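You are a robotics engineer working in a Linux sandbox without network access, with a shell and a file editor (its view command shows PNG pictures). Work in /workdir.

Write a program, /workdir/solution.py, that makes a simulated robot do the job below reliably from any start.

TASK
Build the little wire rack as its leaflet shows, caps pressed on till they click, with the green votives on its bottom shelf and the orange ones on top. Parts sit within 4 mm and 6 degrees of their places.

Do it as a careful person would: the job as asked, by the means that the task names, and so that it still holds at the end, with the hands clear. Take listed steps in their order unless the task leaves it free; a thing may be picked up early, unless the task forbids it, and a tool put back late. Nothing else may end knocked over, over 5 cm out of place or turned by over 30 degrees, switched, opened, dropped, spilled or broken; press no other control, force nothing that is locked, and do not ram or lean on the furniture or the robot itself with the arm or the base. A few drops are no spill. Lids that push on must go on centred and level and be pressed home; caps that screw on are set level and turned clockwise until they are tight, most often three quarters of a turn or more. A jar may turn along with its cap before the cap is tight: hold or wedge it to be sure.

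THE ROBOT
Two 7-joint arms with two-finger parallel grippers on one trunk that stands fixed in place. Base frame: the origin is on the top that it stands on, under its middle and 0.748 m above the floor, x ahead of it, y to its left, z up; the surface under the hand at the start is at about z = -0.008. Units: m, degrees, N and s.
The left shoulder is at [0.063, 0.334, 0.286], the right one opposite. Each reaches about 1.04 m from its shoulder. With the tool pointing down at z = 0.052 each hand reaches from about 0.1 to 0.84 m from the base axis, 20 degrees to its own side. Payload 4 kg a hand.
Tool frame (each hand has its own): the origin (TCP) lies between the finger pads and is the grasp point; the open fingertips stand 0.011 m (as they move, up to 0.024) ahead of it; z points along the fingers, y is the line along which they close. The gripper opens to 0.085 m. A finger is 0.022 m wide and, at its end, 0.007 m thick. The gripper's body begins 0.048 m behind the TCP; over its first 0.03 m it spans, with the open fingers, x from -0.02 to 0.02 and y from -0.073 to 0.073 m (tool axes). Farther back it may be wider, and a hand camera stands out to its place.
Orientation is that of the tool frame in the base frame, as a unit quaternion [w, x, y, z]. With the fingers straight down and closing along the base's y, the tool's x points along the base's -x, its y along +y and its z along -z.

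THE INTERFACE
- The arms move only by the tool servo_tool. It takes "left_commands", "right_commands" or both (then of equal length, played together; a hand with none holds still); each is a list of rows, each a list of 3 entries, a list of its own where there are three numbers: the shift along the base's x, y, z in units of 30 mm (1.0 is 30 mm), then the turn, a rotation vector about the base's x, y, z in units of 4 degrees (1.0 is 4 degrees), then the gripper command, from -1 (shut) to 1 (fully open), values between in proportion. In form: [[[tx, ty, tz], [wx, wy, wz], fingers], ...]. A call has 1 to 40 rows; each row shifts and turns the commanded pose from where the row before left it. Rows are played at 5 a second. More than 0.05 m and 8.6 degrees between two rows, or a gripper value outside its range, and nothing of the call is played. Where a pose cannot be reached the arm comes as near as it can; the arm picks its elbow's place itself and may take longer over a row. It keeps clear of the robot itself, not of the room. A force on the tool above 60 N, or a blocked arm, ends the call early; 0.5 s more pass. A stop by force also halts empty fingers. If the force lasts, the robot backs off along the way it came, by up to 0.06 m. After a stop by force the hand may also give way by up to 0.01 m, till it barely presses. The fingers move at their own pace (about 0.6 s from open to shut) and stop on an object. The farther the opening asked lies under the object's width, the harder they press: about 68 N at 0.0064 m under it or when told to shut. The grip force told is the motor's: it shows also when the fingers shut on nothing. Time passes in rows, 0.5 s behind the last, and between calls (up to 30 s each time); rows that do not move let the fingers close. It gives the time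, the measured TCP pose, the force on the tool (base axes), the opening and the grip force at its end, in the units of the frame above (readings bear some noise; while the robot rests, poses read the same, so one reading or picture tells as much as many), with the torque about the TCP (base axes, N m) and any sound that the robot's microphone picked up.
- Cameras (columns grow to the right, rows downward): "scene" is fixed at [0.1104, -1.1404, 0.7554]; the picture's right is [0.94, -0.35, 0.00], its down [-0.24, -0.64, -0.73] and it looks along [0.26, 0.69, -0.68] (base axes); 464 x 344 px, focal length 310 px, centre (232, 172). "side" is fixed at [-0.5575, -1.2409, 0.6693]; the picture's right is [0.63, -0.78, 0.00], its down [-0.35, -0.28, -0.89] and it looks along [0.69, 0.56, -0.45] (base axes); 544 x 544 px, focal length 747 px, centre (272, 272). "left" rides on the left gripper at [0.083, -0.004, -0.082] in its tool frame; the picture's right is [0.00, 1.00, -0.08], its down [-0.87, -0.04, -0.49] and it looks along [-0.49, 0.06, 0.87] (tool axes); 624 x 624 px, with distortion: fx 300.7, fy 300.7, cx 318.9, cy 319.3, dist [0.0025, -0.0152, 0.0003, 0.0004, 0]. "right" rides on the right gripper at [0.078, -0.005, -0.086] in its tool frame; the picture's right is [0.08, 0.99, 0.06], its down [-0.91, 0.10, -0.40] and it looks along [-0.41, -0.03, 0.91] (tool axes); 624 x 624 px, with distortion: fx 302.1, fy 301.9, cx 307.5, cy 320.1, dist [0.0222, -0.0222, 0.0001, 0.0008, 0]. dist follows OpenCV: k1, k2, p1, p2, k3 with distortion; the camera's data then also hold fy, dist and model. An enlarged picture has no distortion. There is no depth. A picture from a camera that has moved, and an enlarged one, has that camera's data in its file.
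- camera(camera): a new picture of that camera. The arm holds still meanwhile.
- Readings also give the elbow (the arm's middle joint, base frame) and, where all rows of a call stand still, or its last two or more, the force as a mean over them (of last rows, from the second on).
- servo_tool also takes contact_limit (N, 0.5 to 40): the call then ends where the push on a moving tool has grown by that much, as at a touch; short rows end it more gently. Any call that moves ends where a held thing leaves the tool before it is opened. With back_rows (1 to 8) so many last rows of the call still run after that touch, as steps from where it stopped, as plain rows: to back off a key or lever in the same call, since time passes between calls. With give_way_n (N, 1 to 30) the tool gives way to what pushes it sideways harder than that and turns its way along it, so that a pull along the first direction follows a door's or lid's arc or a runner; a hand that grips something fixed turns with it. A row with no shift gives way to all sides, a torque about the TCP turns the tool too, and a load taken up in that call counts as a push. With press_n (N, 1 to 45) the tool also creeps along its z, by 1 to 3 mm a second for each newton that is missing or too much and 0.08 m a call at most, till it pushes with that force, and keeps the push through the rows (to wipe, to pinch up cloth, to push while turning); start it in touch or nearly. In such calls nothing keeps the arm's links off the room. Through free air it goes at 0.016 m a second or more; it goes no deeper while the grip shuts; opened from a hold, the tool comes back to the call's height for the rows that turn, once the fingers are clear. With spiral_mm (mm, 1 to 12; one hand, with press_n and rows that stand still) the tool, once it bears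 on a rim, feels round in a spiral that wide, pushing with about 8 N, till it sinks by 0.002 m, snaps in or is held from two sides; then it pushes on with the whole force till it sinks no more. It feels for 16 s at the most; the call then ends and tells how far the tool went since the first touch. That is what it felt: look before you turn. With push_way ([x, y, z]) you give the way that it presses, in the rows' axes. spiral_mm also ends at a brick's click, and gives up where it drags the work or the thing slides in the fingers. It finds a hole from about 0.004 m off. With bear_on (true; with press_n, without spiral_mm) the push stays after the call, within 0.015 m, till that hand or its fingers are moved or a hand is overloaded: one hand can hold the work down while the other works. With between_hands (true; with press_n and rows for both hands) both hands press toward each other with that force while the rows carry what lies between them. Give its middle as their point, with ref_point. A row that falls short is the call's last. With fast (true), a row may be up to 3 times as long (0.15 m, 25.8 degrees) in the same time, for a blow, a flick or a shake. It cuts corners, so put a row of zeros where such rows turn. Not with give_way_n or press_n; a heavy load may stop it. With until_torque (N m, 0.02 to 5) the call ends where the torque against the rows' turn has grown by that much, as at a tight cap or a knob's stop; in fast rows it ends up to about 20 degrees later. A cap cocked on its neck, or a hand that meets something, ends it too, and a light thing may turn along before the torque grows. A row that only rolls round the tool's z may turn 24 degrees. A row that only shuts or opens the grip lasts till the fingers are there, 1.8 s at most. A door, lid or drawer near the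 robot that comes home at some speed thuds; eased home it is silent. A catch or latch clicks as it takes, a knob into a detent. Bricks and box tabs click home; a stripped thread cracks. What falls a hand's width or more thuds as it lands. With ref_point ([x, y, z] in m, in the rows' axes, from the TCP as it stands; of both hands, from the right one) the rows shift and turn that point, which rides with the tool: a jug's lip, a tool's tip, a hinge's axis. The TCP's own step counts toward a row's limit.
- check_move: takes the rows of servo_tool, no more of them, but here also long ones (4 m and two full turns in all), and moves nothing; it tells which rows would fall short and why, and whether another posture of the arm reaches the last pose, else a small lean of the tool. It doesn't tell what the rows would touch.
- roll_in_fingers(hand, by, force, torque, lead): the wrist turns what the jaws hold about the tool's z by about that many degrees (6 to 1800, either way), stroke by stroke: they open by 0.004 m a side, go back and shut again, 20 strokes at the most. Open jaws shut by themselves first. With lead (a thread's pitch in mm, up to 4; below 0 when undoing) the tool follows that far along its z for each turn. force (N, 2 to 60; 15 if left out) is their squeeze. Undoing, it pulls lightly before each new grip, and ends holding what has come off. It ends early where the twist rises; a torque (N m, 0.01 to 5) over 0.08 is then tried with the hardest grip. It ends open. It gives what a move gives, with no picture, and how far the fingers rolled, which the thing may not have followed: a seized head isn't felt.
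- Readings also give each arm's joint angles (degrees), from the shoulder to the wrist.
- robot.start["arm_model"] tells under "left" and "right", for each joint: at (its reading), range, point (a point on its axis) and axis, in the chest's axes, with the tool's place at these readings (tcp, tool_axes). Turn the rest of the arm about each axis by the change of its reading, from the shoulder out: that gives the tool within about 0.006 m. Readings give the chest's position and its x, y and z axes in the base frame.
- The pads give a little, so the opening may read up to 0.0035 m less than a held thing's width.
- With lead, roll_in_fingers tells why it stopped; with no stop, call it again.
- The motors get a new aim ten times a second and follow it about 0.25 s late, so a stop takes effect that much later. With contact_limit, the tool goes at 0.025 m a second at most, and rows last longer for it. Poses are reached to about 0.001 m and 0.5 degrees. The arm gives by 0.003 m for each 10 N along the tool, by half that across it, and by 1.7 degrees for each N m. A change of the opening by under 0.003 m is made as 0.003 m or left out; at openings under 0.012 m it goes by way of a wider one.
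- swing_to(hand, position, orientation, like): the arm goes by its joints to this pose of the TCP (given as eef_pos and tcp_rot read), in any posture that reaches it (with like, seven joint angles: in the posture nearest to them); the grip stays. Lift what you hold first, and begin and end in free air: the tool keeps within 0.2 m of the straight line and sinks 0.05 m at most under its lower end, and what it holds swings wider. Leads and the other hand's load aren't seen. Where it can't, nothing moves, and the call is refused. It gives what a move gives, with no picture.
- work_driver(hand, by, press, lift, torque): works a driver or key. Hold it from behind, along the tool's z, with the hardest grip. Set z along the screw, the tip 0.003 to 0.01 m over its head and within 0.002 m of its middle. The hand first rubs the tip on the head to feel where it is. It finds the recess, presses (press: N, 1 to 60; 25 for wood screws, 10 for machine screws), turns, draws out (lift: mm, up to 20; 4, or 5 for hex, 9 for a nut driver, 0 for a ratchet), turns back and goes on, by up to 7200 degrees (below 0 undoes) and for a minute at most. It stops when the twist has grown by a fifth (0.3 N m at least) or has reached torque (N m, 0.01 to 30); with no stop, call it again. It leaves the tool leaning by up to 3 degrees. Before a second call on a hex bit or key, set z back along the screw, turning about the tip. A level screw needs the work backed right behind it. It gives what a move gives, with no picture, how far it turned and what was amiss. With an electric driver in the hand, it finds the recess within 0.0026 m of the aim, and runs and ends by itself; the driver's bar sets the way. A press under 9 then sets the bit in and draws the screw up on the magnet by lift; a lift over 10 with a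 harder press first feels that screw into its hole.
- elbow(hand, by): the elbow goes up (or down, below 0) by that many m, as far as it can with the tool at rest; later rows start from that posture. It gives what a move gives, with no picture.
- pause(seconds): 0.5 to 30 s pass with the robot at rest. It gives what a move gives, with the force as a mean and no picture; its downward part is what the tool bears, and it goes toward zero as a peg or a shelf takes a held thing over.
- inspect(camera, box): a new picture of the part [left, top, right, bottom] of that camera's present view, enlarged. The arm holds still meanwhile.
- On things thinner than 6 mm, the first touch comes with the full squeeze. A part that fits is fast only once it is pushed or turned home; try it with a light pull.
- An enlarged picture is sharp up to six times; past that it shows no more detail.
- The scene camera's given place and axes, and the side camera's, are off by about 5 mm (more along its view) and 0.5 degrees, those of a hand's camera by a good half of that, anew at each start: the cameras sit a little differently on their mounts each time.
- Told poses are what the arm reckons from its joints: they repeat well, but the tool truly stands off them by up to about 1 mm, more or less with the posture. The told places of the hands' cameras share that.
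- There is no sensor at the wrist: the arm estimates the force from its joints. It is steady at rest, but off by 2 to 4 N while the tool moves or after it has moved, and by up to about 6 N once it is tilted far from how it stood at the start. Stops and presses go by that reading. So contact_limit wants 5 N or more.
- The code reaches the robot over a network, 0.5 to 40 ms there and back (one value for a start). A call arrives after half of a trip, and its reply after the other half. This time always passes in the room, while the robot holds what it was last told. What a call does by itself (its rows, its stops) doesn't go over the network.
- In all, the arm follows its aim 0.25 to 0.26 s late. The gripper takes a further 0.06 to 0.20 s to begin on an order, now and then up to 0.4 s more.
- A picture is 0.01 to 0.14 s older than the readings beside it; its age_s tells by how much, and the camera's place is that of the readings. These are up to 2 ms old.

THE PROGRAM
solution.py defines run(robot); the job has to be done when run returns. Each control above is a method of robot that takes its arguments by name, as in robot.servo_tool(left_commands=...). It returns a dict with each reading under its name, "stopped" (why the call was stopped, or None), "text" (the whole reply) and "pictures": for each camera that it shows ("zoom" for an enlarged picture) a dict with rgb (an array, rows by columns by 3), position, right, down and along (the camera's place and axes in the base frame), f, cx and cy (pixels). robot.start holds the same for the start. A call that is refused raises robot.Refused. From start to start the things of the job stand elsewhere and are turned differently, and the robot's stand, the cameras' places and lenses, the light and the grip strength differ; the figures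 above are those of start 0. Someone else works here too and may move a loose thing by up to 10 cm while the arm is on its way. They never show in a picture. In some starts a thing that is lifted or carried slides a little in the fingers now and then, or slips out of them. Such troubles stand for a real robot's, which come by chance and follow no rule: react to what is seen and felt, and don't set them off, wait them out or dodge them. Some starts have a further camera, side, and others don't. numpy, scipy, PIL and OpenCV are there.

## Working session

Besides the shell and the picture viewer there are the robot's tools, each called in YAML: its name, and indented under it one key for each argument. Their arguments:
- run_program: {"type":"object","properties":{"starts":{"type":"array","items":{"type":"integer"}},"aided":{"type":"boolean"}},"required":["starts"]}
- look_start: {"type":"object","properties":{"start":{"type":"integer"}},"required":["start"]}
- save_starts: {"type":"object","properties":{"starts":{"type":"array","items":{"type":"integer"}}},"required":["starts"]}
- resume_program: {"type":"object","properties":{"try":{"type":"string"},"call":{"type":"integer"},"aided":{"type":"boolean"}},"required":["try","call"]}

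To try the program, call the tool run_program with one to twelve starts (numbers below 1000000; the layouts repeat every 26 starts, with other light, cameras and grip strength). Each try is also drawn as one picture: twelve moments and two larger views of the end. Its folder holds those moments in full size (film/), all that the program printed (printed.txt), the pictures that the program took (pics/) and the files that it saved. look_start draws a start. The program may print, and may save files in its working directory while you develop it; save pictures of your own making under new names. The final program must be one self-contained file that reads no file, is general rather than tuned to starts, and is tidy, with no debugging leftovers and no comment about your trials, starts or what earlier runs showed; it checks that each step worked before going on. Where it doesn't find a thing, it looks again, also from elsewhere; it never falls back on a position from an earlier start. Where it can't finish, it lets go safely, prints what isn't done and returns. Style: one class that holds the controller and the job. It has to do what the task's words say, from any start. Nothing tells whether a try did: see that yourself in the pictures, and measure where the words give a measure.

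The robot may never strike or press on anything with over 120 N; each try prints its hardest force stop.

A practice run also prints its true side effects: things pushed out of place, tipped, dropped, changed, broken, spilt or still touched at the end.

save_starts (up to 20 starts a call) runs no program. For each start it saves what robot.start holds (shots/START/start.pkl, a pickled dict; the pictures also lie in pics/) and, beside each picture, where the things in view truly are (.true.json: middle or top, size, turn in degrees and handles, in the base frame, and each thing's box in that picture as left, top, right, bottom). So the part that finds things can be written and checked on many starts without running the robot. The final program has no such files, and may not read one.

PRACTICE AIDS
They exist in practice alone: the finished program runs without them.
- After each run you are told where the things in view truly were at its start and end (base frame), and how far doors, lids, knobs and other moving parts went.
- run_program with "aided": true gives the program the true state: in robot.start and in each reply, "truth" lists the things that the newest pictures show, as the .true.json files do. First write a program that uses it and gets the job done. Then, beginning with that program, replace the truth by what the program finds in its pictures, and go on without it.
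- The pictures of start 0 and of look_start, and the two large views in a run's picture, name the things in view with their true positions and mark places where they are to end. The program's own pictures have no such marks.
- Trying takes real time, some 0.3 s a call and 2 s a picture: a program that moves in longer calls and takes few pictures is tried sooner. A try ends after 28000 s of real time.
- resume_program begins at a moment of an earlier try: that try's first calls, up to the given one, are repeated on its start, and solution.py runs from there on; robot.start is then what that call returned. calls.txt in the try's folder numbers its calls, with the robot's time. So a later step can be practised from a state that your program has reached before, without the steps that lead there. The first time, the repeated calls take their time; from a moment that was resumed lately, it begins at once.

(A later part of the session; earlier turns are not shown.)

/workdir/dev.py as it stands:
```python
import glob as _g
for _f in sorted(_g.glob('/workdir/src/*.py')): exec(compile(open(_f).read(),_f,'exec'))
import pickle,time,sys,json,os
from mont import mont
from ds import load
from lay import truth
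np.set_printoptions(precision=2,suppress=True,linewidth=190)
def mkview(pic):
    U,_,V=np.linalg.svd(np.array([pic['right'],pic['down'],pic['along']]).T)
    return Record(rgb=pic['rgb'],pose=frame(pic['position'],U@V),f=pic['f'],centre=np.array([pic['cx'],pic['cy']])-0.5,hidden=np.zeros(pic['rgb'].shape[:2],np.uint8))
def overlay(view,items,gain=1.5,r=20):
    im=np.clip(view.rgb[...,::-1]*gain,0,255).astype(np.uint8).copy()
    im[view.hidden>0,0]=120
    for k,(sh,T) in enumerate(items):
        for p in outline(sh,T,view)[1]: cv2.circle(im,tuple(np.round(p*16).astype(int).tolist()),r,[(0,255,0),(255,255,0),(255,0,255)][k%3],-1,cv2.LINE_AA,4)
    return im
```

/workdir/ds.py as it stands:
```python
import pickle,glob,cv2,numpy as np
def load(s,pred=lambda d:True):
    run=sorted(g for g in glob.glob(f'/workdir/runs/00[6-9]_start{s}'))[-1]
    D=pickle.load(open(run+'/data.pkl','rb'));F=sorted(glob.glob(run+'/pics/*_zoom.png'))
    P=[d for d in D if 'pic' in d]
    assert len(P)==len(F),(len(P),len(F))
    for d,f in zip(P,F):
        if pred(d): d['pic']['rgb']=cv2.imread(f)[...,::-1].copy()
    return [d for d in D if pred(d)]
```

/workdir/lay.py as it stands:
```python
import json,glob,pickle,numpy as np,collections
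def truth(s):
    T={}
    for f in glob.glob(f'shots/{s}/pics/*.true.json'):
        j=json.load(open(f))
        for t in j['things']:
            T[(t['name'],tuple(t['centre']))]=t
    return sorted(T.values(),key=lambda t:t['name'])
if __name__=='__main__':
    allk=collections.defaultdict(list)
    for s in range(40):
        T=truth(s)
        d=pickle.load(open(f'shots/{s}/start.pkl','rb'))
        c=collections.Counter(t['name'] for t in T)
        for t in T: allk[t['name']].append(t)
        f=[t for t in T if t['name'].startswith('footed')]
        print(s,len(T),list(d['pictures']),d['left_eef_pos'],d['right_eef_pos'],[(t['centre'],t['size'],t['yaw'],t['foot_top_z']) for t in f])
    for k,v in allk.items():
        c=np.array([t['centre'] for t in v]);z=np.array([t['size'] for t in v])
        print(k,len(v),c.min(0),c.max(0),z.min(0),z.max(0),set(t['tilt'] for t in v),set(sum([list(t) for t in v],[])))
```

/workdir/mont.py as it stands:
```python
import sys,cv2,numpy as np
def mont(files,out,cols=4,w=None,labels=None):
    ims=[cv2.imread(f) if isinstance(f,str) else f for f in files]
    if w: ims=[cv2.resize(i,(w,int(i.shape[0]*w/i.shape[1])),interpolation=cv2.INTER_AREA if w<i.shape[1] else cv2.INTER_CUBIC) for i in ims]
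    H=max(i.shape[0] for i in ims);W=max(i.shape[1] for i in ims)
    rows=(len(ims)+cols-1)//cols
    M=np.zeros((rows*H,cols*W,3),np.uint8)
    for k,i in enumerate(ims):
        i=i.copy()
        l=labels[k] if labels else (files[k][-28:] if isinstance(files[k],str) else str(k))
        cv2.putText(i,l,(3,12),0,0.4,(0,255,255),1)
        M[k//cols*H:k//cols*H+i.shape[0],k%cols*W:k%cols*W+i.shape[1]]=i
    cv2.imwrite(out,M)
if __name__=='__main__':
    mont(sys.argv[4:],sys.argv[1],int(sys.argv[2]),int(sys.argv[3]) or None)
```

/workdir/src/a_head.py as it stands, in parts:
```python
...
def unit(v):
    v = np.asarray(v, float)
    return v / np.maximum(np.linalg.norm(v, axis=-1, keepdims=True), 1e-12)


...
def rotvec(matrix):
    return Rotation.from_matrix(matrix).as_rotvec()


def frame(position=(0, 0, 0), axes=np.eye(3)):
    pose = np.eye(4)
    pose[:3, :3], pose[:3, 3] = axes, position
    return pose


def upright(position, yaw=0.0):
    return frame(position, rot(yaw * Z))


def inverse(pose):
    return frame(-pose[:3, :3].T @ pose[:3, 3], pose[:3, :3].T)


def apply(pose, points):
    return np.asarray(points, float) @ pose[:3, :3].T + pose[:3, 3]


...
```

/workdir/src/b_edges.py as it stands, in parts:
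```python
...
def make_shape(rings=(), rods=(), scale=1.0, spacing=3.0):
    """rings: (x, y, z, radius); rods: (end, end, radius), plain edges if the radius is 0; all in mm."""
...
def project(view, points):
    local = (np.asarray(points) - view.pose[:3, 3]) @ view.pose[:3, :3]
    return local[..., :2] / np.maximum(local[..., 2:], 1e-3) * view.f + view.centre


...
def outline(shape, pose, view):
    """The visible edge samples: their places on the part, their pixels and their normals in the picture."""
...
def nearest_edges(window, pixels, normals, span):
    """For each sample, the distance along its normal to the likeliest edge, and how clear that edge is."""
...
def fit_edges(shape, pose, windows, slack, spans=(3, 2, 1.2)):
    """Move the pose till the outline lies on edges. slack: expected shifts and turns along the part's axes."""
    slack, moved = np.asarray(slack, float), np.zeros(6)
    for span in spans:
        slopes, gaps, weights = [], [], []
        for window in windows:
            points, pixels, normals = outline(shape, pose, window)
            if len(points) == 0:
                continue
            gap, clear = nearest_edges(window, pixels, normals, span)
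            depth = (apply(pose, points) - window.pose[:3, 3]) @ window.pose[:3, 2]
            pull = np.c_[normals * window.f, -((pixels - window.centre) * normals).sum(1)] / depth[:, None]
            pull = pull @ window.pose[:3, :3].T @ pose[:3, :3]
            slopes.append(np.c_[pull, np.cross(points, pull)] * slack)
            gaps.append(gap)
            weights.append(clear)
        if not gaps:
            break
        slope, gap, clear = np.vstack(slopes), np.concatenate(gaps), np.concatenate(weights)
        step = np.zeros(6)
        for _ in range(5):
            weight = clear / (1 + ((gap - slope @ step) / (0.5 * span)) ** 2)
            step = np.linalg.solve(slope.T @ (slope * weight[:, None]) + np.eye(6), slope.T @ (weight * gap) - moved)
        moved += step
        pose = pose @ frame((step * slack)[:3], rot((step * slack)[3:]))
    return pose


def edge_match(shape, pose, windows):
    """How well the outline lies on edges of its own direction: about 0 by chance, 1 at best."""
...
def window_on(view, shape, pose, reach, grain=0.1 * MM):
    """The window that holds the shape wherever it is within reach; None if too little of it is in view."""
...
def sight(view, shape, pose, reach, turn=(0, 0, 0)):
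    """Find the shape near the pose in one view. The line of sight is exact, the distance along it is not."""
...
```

View /workdir/v/a.png

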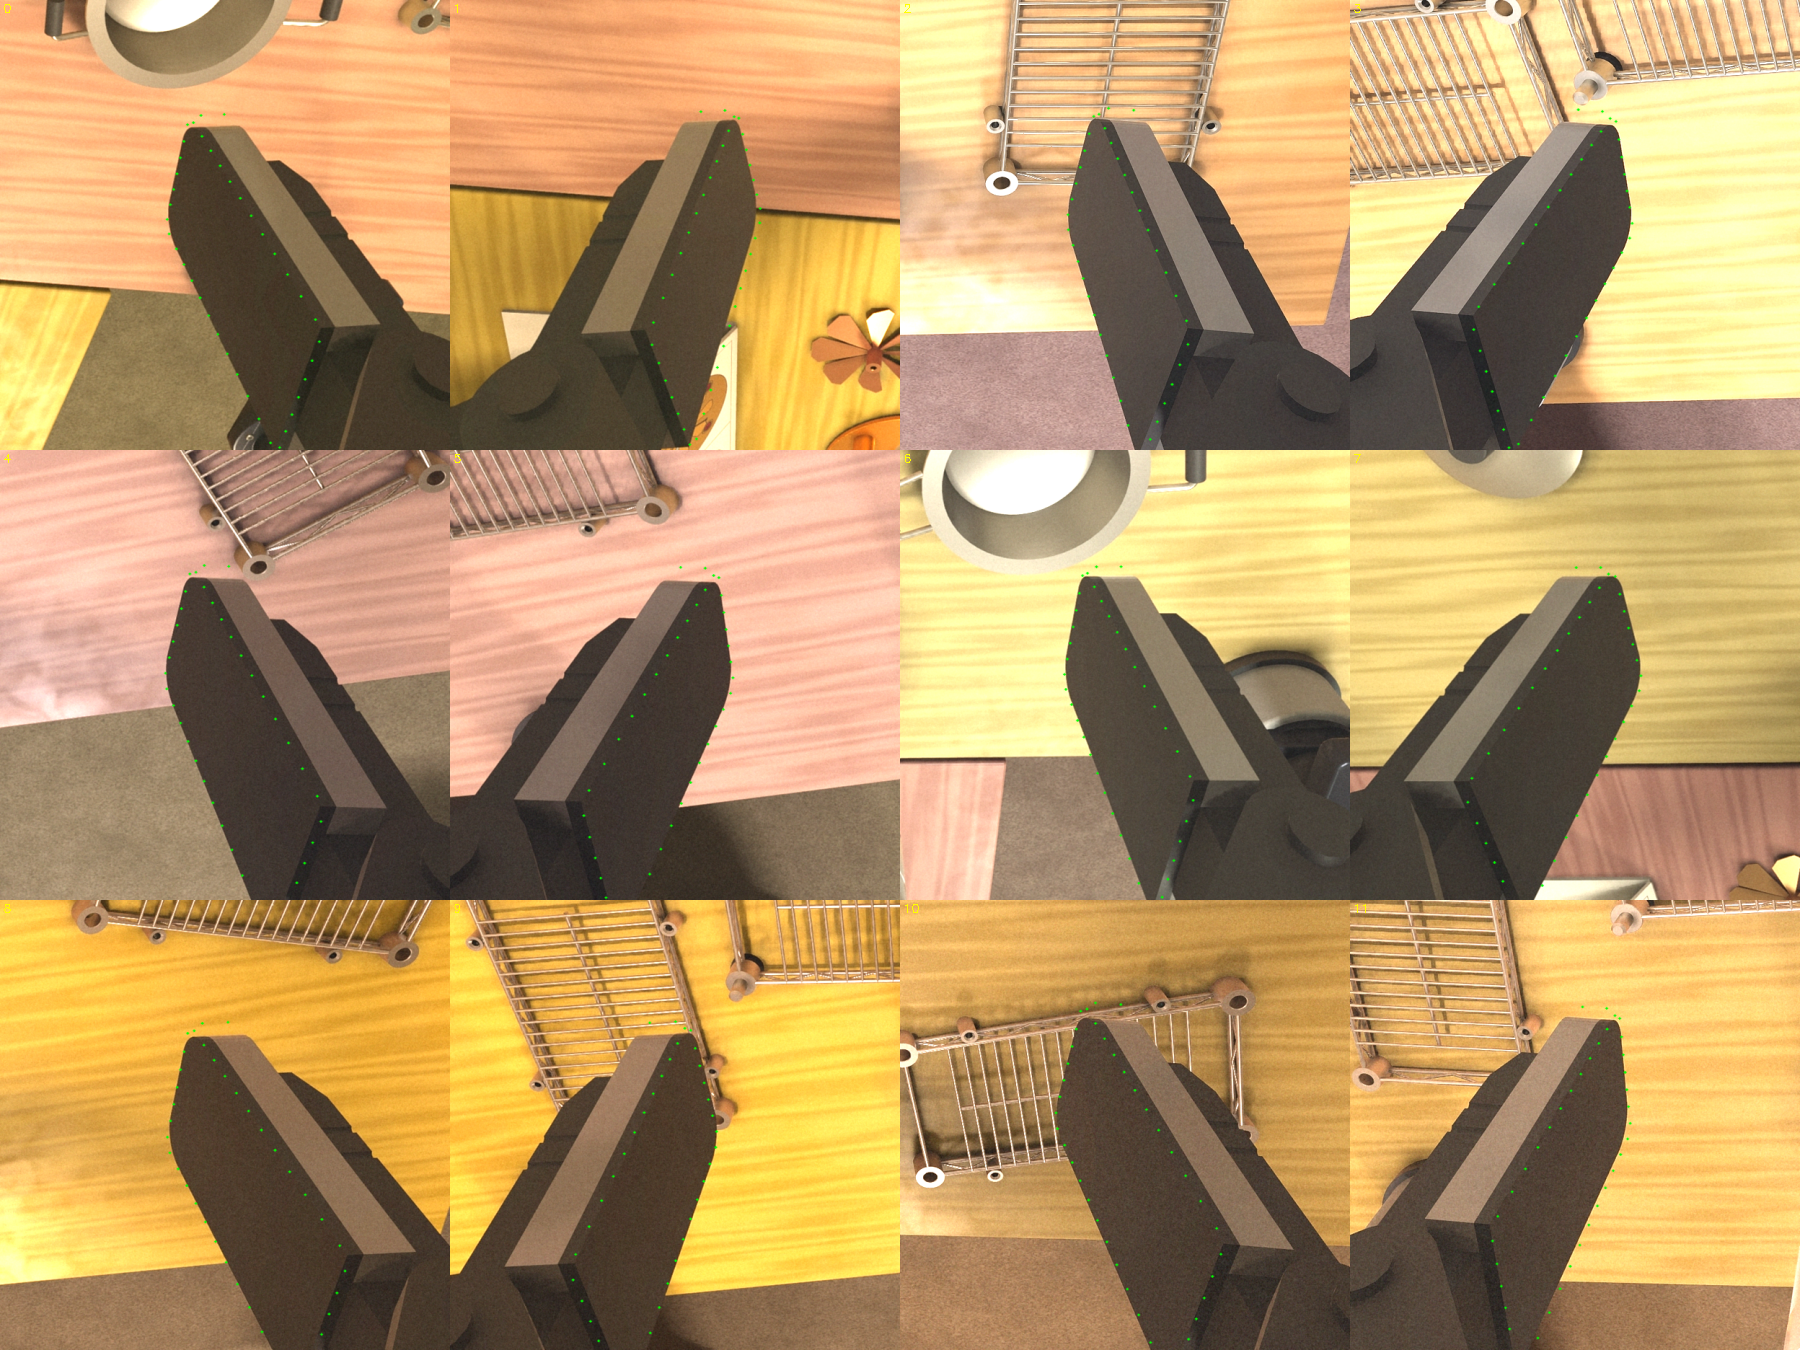

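```bash
cd /workdir && cat > f2.py <<'E'
from dev import *
cal=pickle.load(open('cal.pkl','rb'))
def edges(p,sg):
    y0,y1,y2,x,zt,zb,xc,zc=p;y0*=sg;y1*=sg;y2*=sg
    return [((-x,y0,7),(-x,y0,-25),0),((-7,y0,zt),(7,y0,zt),0),((x,y1,7),(x,y1,-25),0),((x,y2,7),(x,y2,-25),0),((x,y1+sg*.5,zb),(x,y2-sg*.5,zb),0),((xc,y1,zc),(xc,y2-sg,zc),0)]
p=np.array([42.6,43.9,50.1,11,11,-26.5,10.4,9.8])
data={}
for (s,h) in cal:
    D=[d for d in load(s,lambda d:d['tag'][0]=='finger' and d['hand']==h)]
    for k in (0,2):
        V=[mkview(d['pic']) for d in D[k:k+2]]
        for v in V: v.pose=cal[s,h][0]
        if V: data[s,h,k]=V
def meet(S):
    A=0;b=0
    for g in S:
        u=unit(g.point-g.eye);P=np.eye(3)-np.outer(u,u);A=A+P;b=b+P@g.eye
    return np.linalg.solve(A,b)
def calib(V,p,rs=0.2):
    S=[]
    for v,sg in zip(V,(1,-1)):
        c=np.array([5,sg*45,-5]);sh=make_shape(rods=[(a-c,b-c,r) for a,b,r in edges(p,sg)],spacing=1)
        g=sight(v,sh,frame(c*MM),8*MM);g.point=g.point-c*MM;g.eye=g.eye-c*MM;S.append(g)
    sh=make_shape(rods=edges(p,1)+edges(p,-1),spacing=.8);T=frame(meet(S))
    W=[window_on(v,sh,T,2*MM) for v in V]
    T=fit_edges(sh,T,W,[3*MM]*3+[rs*DEG]*3)
    return T,W,edge_match(sh,T,W)
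for it in range(4):
    R=[];E=[];M=[]
    for (s,h,k),V in data.items():
        T,W,m=calib(V,p);mt=inverse(T)@cal[s,h][0];C=cal[s,h][1];M.append(m)
        d=mt@inverse(C);E.append(np.r_[d[:3,3]/MM,rotvec(d[:3,:3])/DEG,rotvec((cal[s,h][0]@inverse(C))[:3,:3])/DEG])
        r=[]
        for w,sg in zip(W,(1,-1)):
            for n in range(6):
                sh=make_shape(rods=edges(p,sg)[n:n+1],spacing=1);pt,px,nr=outline(sh,T,w)
                r.append(np.median(nearest_edges(w,px,nr,3 if it==0 else 1.5)[0])/w.per_metre/MM*sg)
        R.append(r)
    R=np.array(R);E=np.array(E);print('p',p,'\nres',np.median(R,0),'\nstd',R.std(0),'\nerr mean',E.mean(0),'\nerr std',E.std(0),'match',np.min(M),np.mean(M))
    # jacobian of residuals wrt p
    def pix(p):
        o=[]
        for n in range(6):
            sh=make_shape(rods=edges(p,1)[n:n+1],spacing=100);o.append(project(W[0],apply(T,sh.at)).mean(0))
        return np.array(o)
    N=np.array([outline(make_shape(rods=edges(p,1)[n:n+1],spacing=1),T,W[0])[2][0] for n in range(6)])
    J=np.array([((pix(p+.01*e)-pix(p))*N).sum(1)/.01/W[0].per_metre/MM for e in np.eye(8)]).T
    r=np.median(R,0).reshape(2,6).mean(0);J[:,[0,3,6]]=0
    p=p+np.linalg.solve(J.T@J+1e-3*np.eye(8),J.T@r)
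print('repeat',(E[0::2]-E[1::2]).std(0))
E
time python f2.py
```

```text
p [ 42.6  43.9  50.1  11.   11.  -26.5  10.4   9.8] 
res [ 0.05 -0.   -0.06  0.01  0.01  0.    0.07 -0.01 -0.04  0.01  0.01 -0.02] 
std [0.11 0.1  0.14 0.08 0.09 0.17 0.1  0.09 0.12 0.07 0.09 0.13] 
err mean [ 0.03  0.06 -0.48  0.   -0.    0.03 -0.03 -0.03  0.01] 
err std [0.63 0.24 0.43 0.2  0.27 0.17 0.18 0.16 0.09] match 0.22556443733744103 0.5248651370258978
p [ 42.6   43.96  50.08  11.    11.01 -26.51  10.4    9.82] 
res [ 0.05 -0.   -0.04 -0.    0.01 -0.01  0.05 -0.   -0.03  0.01  0.   -0.02] 
std [0.05 0.05 0.05 0.04 0.04 0.08 0.04 0.04 0.05 0.03 0.05 0.07] 
err mean [ 0.01  0.05 -0.44 -0.01 -0.01 -0.   -0.03 -0.03  0.01] 
err std [0.58 0.24 0.38 0.21 0.2  0.16 0.18 0.16 0.09] match 0.20443079206678602 0.5605313845964721
p [ 42.6   44.    50.08  11.    11.02 -26.51  10.4    9.85] 
res [ 0.04 -0.   -0.03  0.    0.   -0.01  0.04 -0.   -0.03  0.   -0.   -0.01] 
std [0.06 0.05 0.06 0.03 0.06 0.07 0.03 0.02 0.04 0.04 0.04 0.07] 
err mean [ 0.04  0.05 -0.43 -0.01  0.03 -0.   -0.03 -0.03  0.01] 
err std [0.55 0.22 0.38 0.19 0.2  0.17 0.18 0.16 0.09] match 0.28660968780517576 0.5690127570149731
p [ 42.6   44.03  50.08  11.    11.02 -26.51  10.4    9.87] 
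res [ 0.04 -0.   -0.02  0.    0.   -0.    0.04  0.   -0.02  0.01 -0.    0.  ] 
std [0.05 0.03 0.05 0.04 0.05 0.07 0.04 0.03 0.03 0.04 0.03 0.08] 
err mean [ 0.03  0.05 -0.43 -0.    0.03 -0.02 -0.03 -0.03  0.01] 
err std [0.49 0.22 0.37 0.17 0.15 0.16 0.18 0.16 0.09] match 0.31131476222878635 0.5768678117695057
repeat [0.43 0.12 0.17 0.19 0.13 0.15 0.   0.   0.  ]
real	0m25.448s
user	0m22.183s
sys	0m1.374s
```

```bash
cd /workdir && python - <<'E'
import re
s=open('f2.py').read()
s=s.replace("p=np.array([42.6,43.9,50.1,11,11,-26.5,10.4,9.8])","p=np.array([42.6,44.1,50.05,11,11.02,-26.5,10.4,9.9])")
s=s.replace("[rs*DEG]*3)","[rs*DEG]*3,(8,5,3,2,1.2,1.2))").replace("range(4):\n    R","range(5):\n    R")
s=s.replace("p=p+np.linalg.solve(J.T@J+1e-3*np.eye(8),J.T@r)","p=p+1.5*np.linalg.solve(J.T@J+1e-3*np.eye(8),J.T@r)")
s+='''
K=list(data);ims=[]
for i in np.argsort(M)[:4]:
    T,W,m=calib(data[K[i]],p);sh=make_shape(rods=edges(p,1)+edges(p,-1),spacing=.8);print(K[i],m,E[i])
    ims+=[overlay(v,[(sh,T)],2) for v in data[K[i]]]
mont(ims,'v/a.png',4,450)
'''
open('f2.py','w').write(s)
E
python f2.py | tail -20
```

```text
p [ 42.6   44.11  50.04  11.    10.99 -26.48  10.4    9.97] 
res [ 0.01  0.   -0.    0.01  0.   -0.    0.    0.   -0.   -0.   -0.01 -0.01] 
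std [0.02 0.01 0.02 0.03 0.01 0.09 0.02 0.01 0.01 0.03 0.02 0.09] 
err mean [-0.19  0.06 -0.41  0.01  0.01 -0.05 -0.03 -0.03  0.01] 
err std [0.26 0.21 0.36 0.09 0.07 0.17 0.18 0.16 0.09] match 0.46272613753133746 0.6548506953500343
p [ 42.6   44.11  50.04  11.    10.99 -26.48  10.4    9.99] 
res [ 0.   -0.   -0.    0.01 -0.   -0.02  0.    0.   -0.   -0.   -0.   -0.02] 
std [0.02 0.01 0.02 0.03 0.02 0.09 0.02 0.01 0.01 0.03 0.02 0.09] 
err mean [-0.18  0.06 -0.42  0.01  0.   -0.05 -0.03 -0.03  0.01] 
err std [0.26 0.22 0.37 0.09 0.07 0.17 0.18 0.16 0.09] match 0.46354360248318954 0.6534344688268507
p [ 42.6   44.11  50.03  11.    10.99 -26.47  10.4   10.04] 
res [ 0.   -0.   -0.    0.01  0.   -0.01  0.    0.    0.   -0.   -0.   -0.  ] 
std [0.02 0.01 0.01 0.03 0.01 0.09 0.01 0.01 0.01 0.03 0.02 0.09] 
err mean [-0.19  0.06 -0.42  0.01 -0.   -0.05 -0.03 -0.03  0.01] 
err std [0.24 0.21 0.36 0.08 0.07 0.17 0.18 0.16 0.09] match 0.5258798404615752 0.6579407197737266
repeat [0.1  0.03 0.01 0.06 0.02 0.04 0.   0.   0.  ]
(4, 'left', 2) 0.5248709892740056 [ 0.37 -0.44 -0.3  -0.49  0.08  0.05 -0.4  -0.31 -0.07]
(2, 'left', 2) 0.6056340535481771 [-0.41  0.15 -0.3   0.07  0.09 -0.14 -0.13 -0.13 -0.14]
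(21, 'right', 0) 0.623583463158938 [ 0.11  0.21 -0.87  0.03 -0.04  0.05 -0.14  0.24 -0.01]
(18, 'right', 2) 0.6284603780629684 [ 0.03 -0.22 -0.6  -0.02 -0.11 -0.09 -0.17  0.06  0.01]
```

View /workdir/v/a.png

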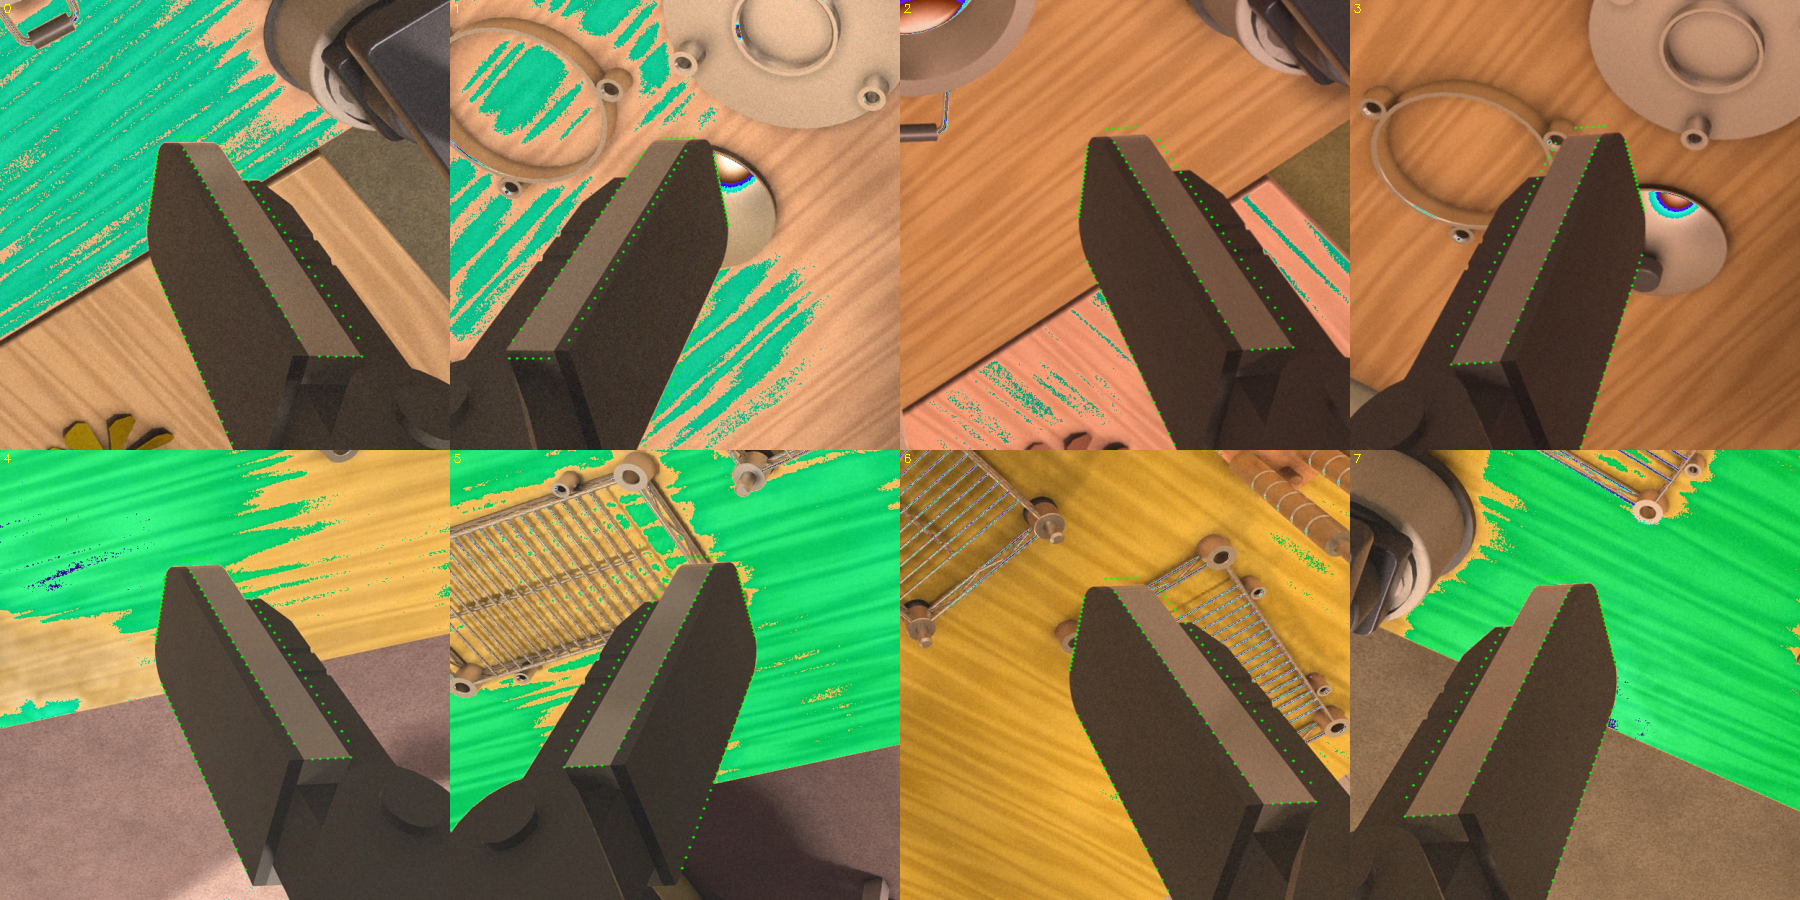

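```bash
cd /workdir && sed -i 's/view.rgb\[...,::-1\]\*gain/view.rgb[...,::-1]*float(gain)/' dev.py && sed -i 's/p=np.array(\[42.6,44.1,50.05,11,11.02,-26.5,10.4,9.9\])/p=np.array([42.6,44.1,49.1,11,11.0,-26.5,10.0,9.0])/' f2.py && python f2.py | tail -15; sed 's/rs=0.2/rs=0.5/' f2.py > /tmp/f3.py; PYTHONPATH=. python /tmp/f3.py | tail -10
```

```text
p [ 42.6   44.1   49.13  11.    11.01 -26.49  10.     8.91] 
res [ 0.01 -0.   -0.   -0.    0.   -0.    0.01  0.   -0.   -0.   -0.   -0.  ] 
std [0.02 0.01 0.01 0.01 0.01 0.04 0.02 0.01 0.01 0.01 0.02 0.02] 
err mean [-0.2   0.07 -0.4   0.02  0.04 -0.05 -0.03 -0.03  0.01] 
err std [0.23 0.21 0.36 0.06 0.07 0.18 0.18 0.16 0.09] match 0.9016475480856355 0.9465576021243939
p [ 42.6   44.11  49.14  11.    11.01 -26.48  10.     8.91] 
res [ 0.01 -0.   -0.   -0.   -0.   -0.    0.    0.   -0.   -0.   -0.   -0.  ] 
std [0.02 0.01 0.01 0.01 0.01 0.04 0.02 0.01 0.01 0.01 0.02 0.02] 
err mean [-0.2   0.07 -0.4   0.02  0.04 -0.05 -0.03 -0.03  0.01] 
err std [0.23 0.21 0.36 0.06 0.07 0.18 0.18 0.16 0.09] match 0.9017057123872423 0.9466030807536315
repeat [0.01 0.01 0.01 0.01 0.02 0.03 0.   0.   0.  ]
(1, 'right', 0) 0.9014881566627738 [-0.01  0.05 -0.46  0.01  0.06 -0.3  -0.05  0.18  0.01]
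(1, 'right', 2) 0.905278235366664 [-0.02  0.05 -0.47  0.04  0.04 -0.25 -0.05  0.18  0.01]
(2, 'right', 2) 0.9112406643954191 [-0.16 -0.07 -0.2  -0.04 -0.01 -0.03  0.25 -0.01 -0.02]
(2, 'right', 0) 0.9140110593853574 [-0.15 -0.06 -0.18 -0.05  0.03 -0.04  0.25 -0.01 -0.02]Traceback (most recent call last):
  File "/tmp/f3.py", line 1, in <module>
    from dev import *
  File "/workdir/dev.py", line 2, in <module>
    for _f in sorted(_g.glob('/workdir/src/*.py')): exec(compile(open(_f).read(),_f,'exec'))
                                                    ~~~~^^^^^^^^^^^^^^^^^^^^^^^^^^^^^^^^^^^^
  File "/workdir/src/a_head.py", line 5, in <module>
    import cv2
ModuleNotFoundError: No module named 'cv2'
```

```bash
cd /workdir && sed 's/rs=0.2/rs=0.5/; s/range(5):/range(2):/' f2.py > f3.py; python f3.py | tail -11
```

```text
err std [0.23 0.21 0.36 0.07 0.08 0.18 0.18 0.16 0.09] match 0.901223566114288 0.9471300992640856
p [ 42.6   44.09  49.13  11.    11.03 -26.5   10.     8.9 ] 
res [ 0.01  0.01 -0.01  0.   -0.   -0.01  0.01  0.   -0.    0.   -0.01 -0.01] 
std [0.02 0.01 0.01 0.01 0.01 0.04 0.02 0.01 0.01 0.01 0.01 0.02] 
err mean [-0.21  0.06 -0.39  0.02  0.07 -0.06 -0.03 -0.03  0.01] 
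err std [0.23 0.21 0.36 0.06 0.07 0.19 0.18 0.16 0.09] match 0.9013592041644853 0.9464402116219046
repeat [0.01 0.01 0.01 0.01 0.02 0.02 0.   0.   0.  ]
(1, 'right', 0) 0.90187819962649 [-0.02  0.05 -0.46 -0.    0.08 -0.31 -0.05  0.18  0.01]
(1, 'right', 2) 0.9062847648699259 [-0.03  0.05 -0.46  0.03  0.05 -0.26 -0.05  0.18  0.01]
(2, 'right', 2) 0.9115375172008168 [-0.16 -0.08 -0.19 -0.06  0.03 -0.06  0.25 -0.01 -0.02]
(5, 'right', 2) 0.9163380632496844 [ 0.31  0.34 -0.06  0.12 -0.04 -0.15  0.14 -0.23 -0.06]
```

```bash
cd /workdir
python - <<'E'
from dev import *
for t in truth(0): print(t['name'],t['centre'],t['size'],t['yaw'])
B={'r':np.array([.06,-.33]),'l':np.array([.06,.33])}
for s in range(26):
    T=truth(s);o=''
    for t in T:
        if 'shelf' in t['name']:
            P=upright(t['centre'],t['yaw']*DEG);k=t['size'][0]/.231
            pts=apply(P,[(i*.105*k,j*.056*k,0) for i in(1,-1) for j in ((1,-1) if 'foot' in t['name'] else (0,))])[:,:2]
            o+=' | '+t['name'][0]+' '+' '.join(h+':'+','.join('%d'%(100*x) for x in np.linalg.norm(pts-b,axis=1)) for h,b in B.items())
    print(s,o)
E
```

```text
footed wire shelf [0.325, -0.4, 0.01] [0.238, 0.138, 0.036] -85.0
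green votive [0.492, -0.092, 0.018] [0.045, 0.045, 0.051] -81.0
green votive [0.481, -0.231, 0.018] [0.045, 0.045, 0.051] -120.0
guard rail [0.542, -0.696, 0.019] [0.128, 0.004, 0.046] 90.0
guard rail [0.501, -0.695, 0.019] [0.128, 0.004, 0.046] 90.0
long post [0.447, -0.518, 0.069] [0.016, 0.016, 0.124] 174.0
long post [0.493, -0.422, 0.069] [0.016, 0.016, 0.124] -81.0
long post [0.454, -0.39, 0.069] [0.016, 0.016, 0.124] 118.0
long post [0.516, -0.52, 0.069] [0.016, 0.016, 0.124] -43.0
orange votive [0.401, -0.202, 0.018] [0.045, 0.045, 0.051] -160.0
short post [0.492, -0.5, 0.055] [0.016, 0.016, 0.096] 35.0
short post [0.495, -0.382, 0.055] [0.016, 0.016, 0.096] 157.0
short post [0.462, -0.347, 0.055] [0.016, 0.016, 0.096] 19.0
short post [0.458, -0.559, 0.055] [0.016, 0.016, 0.096] -69.0
small wire shelf [0.275, -0.14, 0.0] [0.236, 0.14, 0.014] -95.0
small wire shelf [0.121, -0.68, 0.0] [0.236, 0.14, 0.014] -176.0
0  | f r:37,28,31,20 l:89,87,69,65 | s r:22,37 l:61,42 | s r:36,38 l:101,101
1  | f r:20,28,13,24 l:51,55,72,75 | s r:41,30 l:49,38 | s r:19,33 l:79,98
2  | f r:30,21,25,14 l:85,83,65,62 | s r:17,36 l:55,40 | s r:45,30 l:109,90
3  | f r:26,14,32,24 l:74,70,54,49 | s r:47,26 l:25,45 | s r:29,18 l:89,84
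4  | f r:37,28,33,22 l:90,86,72,67 | s r:17,31 l:57,36 | s r:28,28 l:93,92
5  | f r:10,20,26,32 l:60,50,71,63 | s r:43,28 l:40,39 | s r:22,32 l:81,97
6  | f r:46,40,30,21 l:42,53,37,49 | s r:47,68 l:30,21 | s r:32,28 l:86,64
7  | f r:36,25,36,25 l:83,79,63,58 | s r:29,46 l:50,32 | s r:32,30 l:89,96
8  | f r:40,32,35,24 l:92,89,73,70 | s r:13,30 l:62,47 | s r:56,41 l:117,98
9  | f r:34,30,53,50 l:42,37,26,18 | s r:61,78 l:25,20 | s r:19,29 l:69,51
10  | f r:17,25,11,22 l:51,53,72,74 | s r:34,43 l:32,40 | s r:31,21 l:88,87
11  | f r:36,28,52,46 l:57,50,41,32 | s r:52,72 l:25,18 | s r:9,30 l:59,64
12  | f r:12,23,20,28 l:62,65,83,85 | s r:22,34 l:44,45 | s r:52,37 l:113,94
13  | f r:43,46,21,27 l:26,33,46,51 | s r:56,59 l:13,32 | s r:15,19 l:75,54
14  | f r:33,22,33,23 l:83,79,63,58 | s r:29,44 l:55,36 | s r:20,42 l:84,103
15  | f r:24,15,23,14 l:81,78,63,59 | s r:34,38 l:32,43 | s r:45,29 l:108,89
16  | f r:35,26,29,18 l:91,87,72,67 | s r:22,35 l:58,37 | s r:32,30 l:97,95
17  | f r:27,19,43,39 l:55,51,38,31 | s r:47,67 l:22,26 | s r:17,16 l:79,58
18  | f r:21,11,26,18 l:77,72,60,54 | s r:31,24 l:50,42 | s r:25,38 l:86,103
19  | f r:21,11,32,27 l:69,64,54,47 | s r:29,43 l:38,40 | s r:20,21 l:86,82
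20  | f r:30,22,43,38 l:58,53,42,36 | s r:49,69 l:30,33 | s r:17,21 l:61,81
21  | f r:33,22,32,21 l:77,76,56,54 | s r:24,43 l:46,25 | s r:36,32 l:100,86
22  | f r:29,18,31,22 l:79,75,60,55 | s r:29,37 l:37,48 | s r:11,31 l:77,97
23  | f r:10,21,22,29 l:64,65,85,86 | s r:17,30 l:60,39 | s r:53,34 l:116,96
24  | f r:49,50,29,30 l:18,26,37,41 | s r:59,77 l:18,16 | s r:25,30 l:70,51
25  | f r:24,13,34,28 l:89,77,89,78 | s r:23,32 l:59,38 | s r:50,38 l:107,102
```

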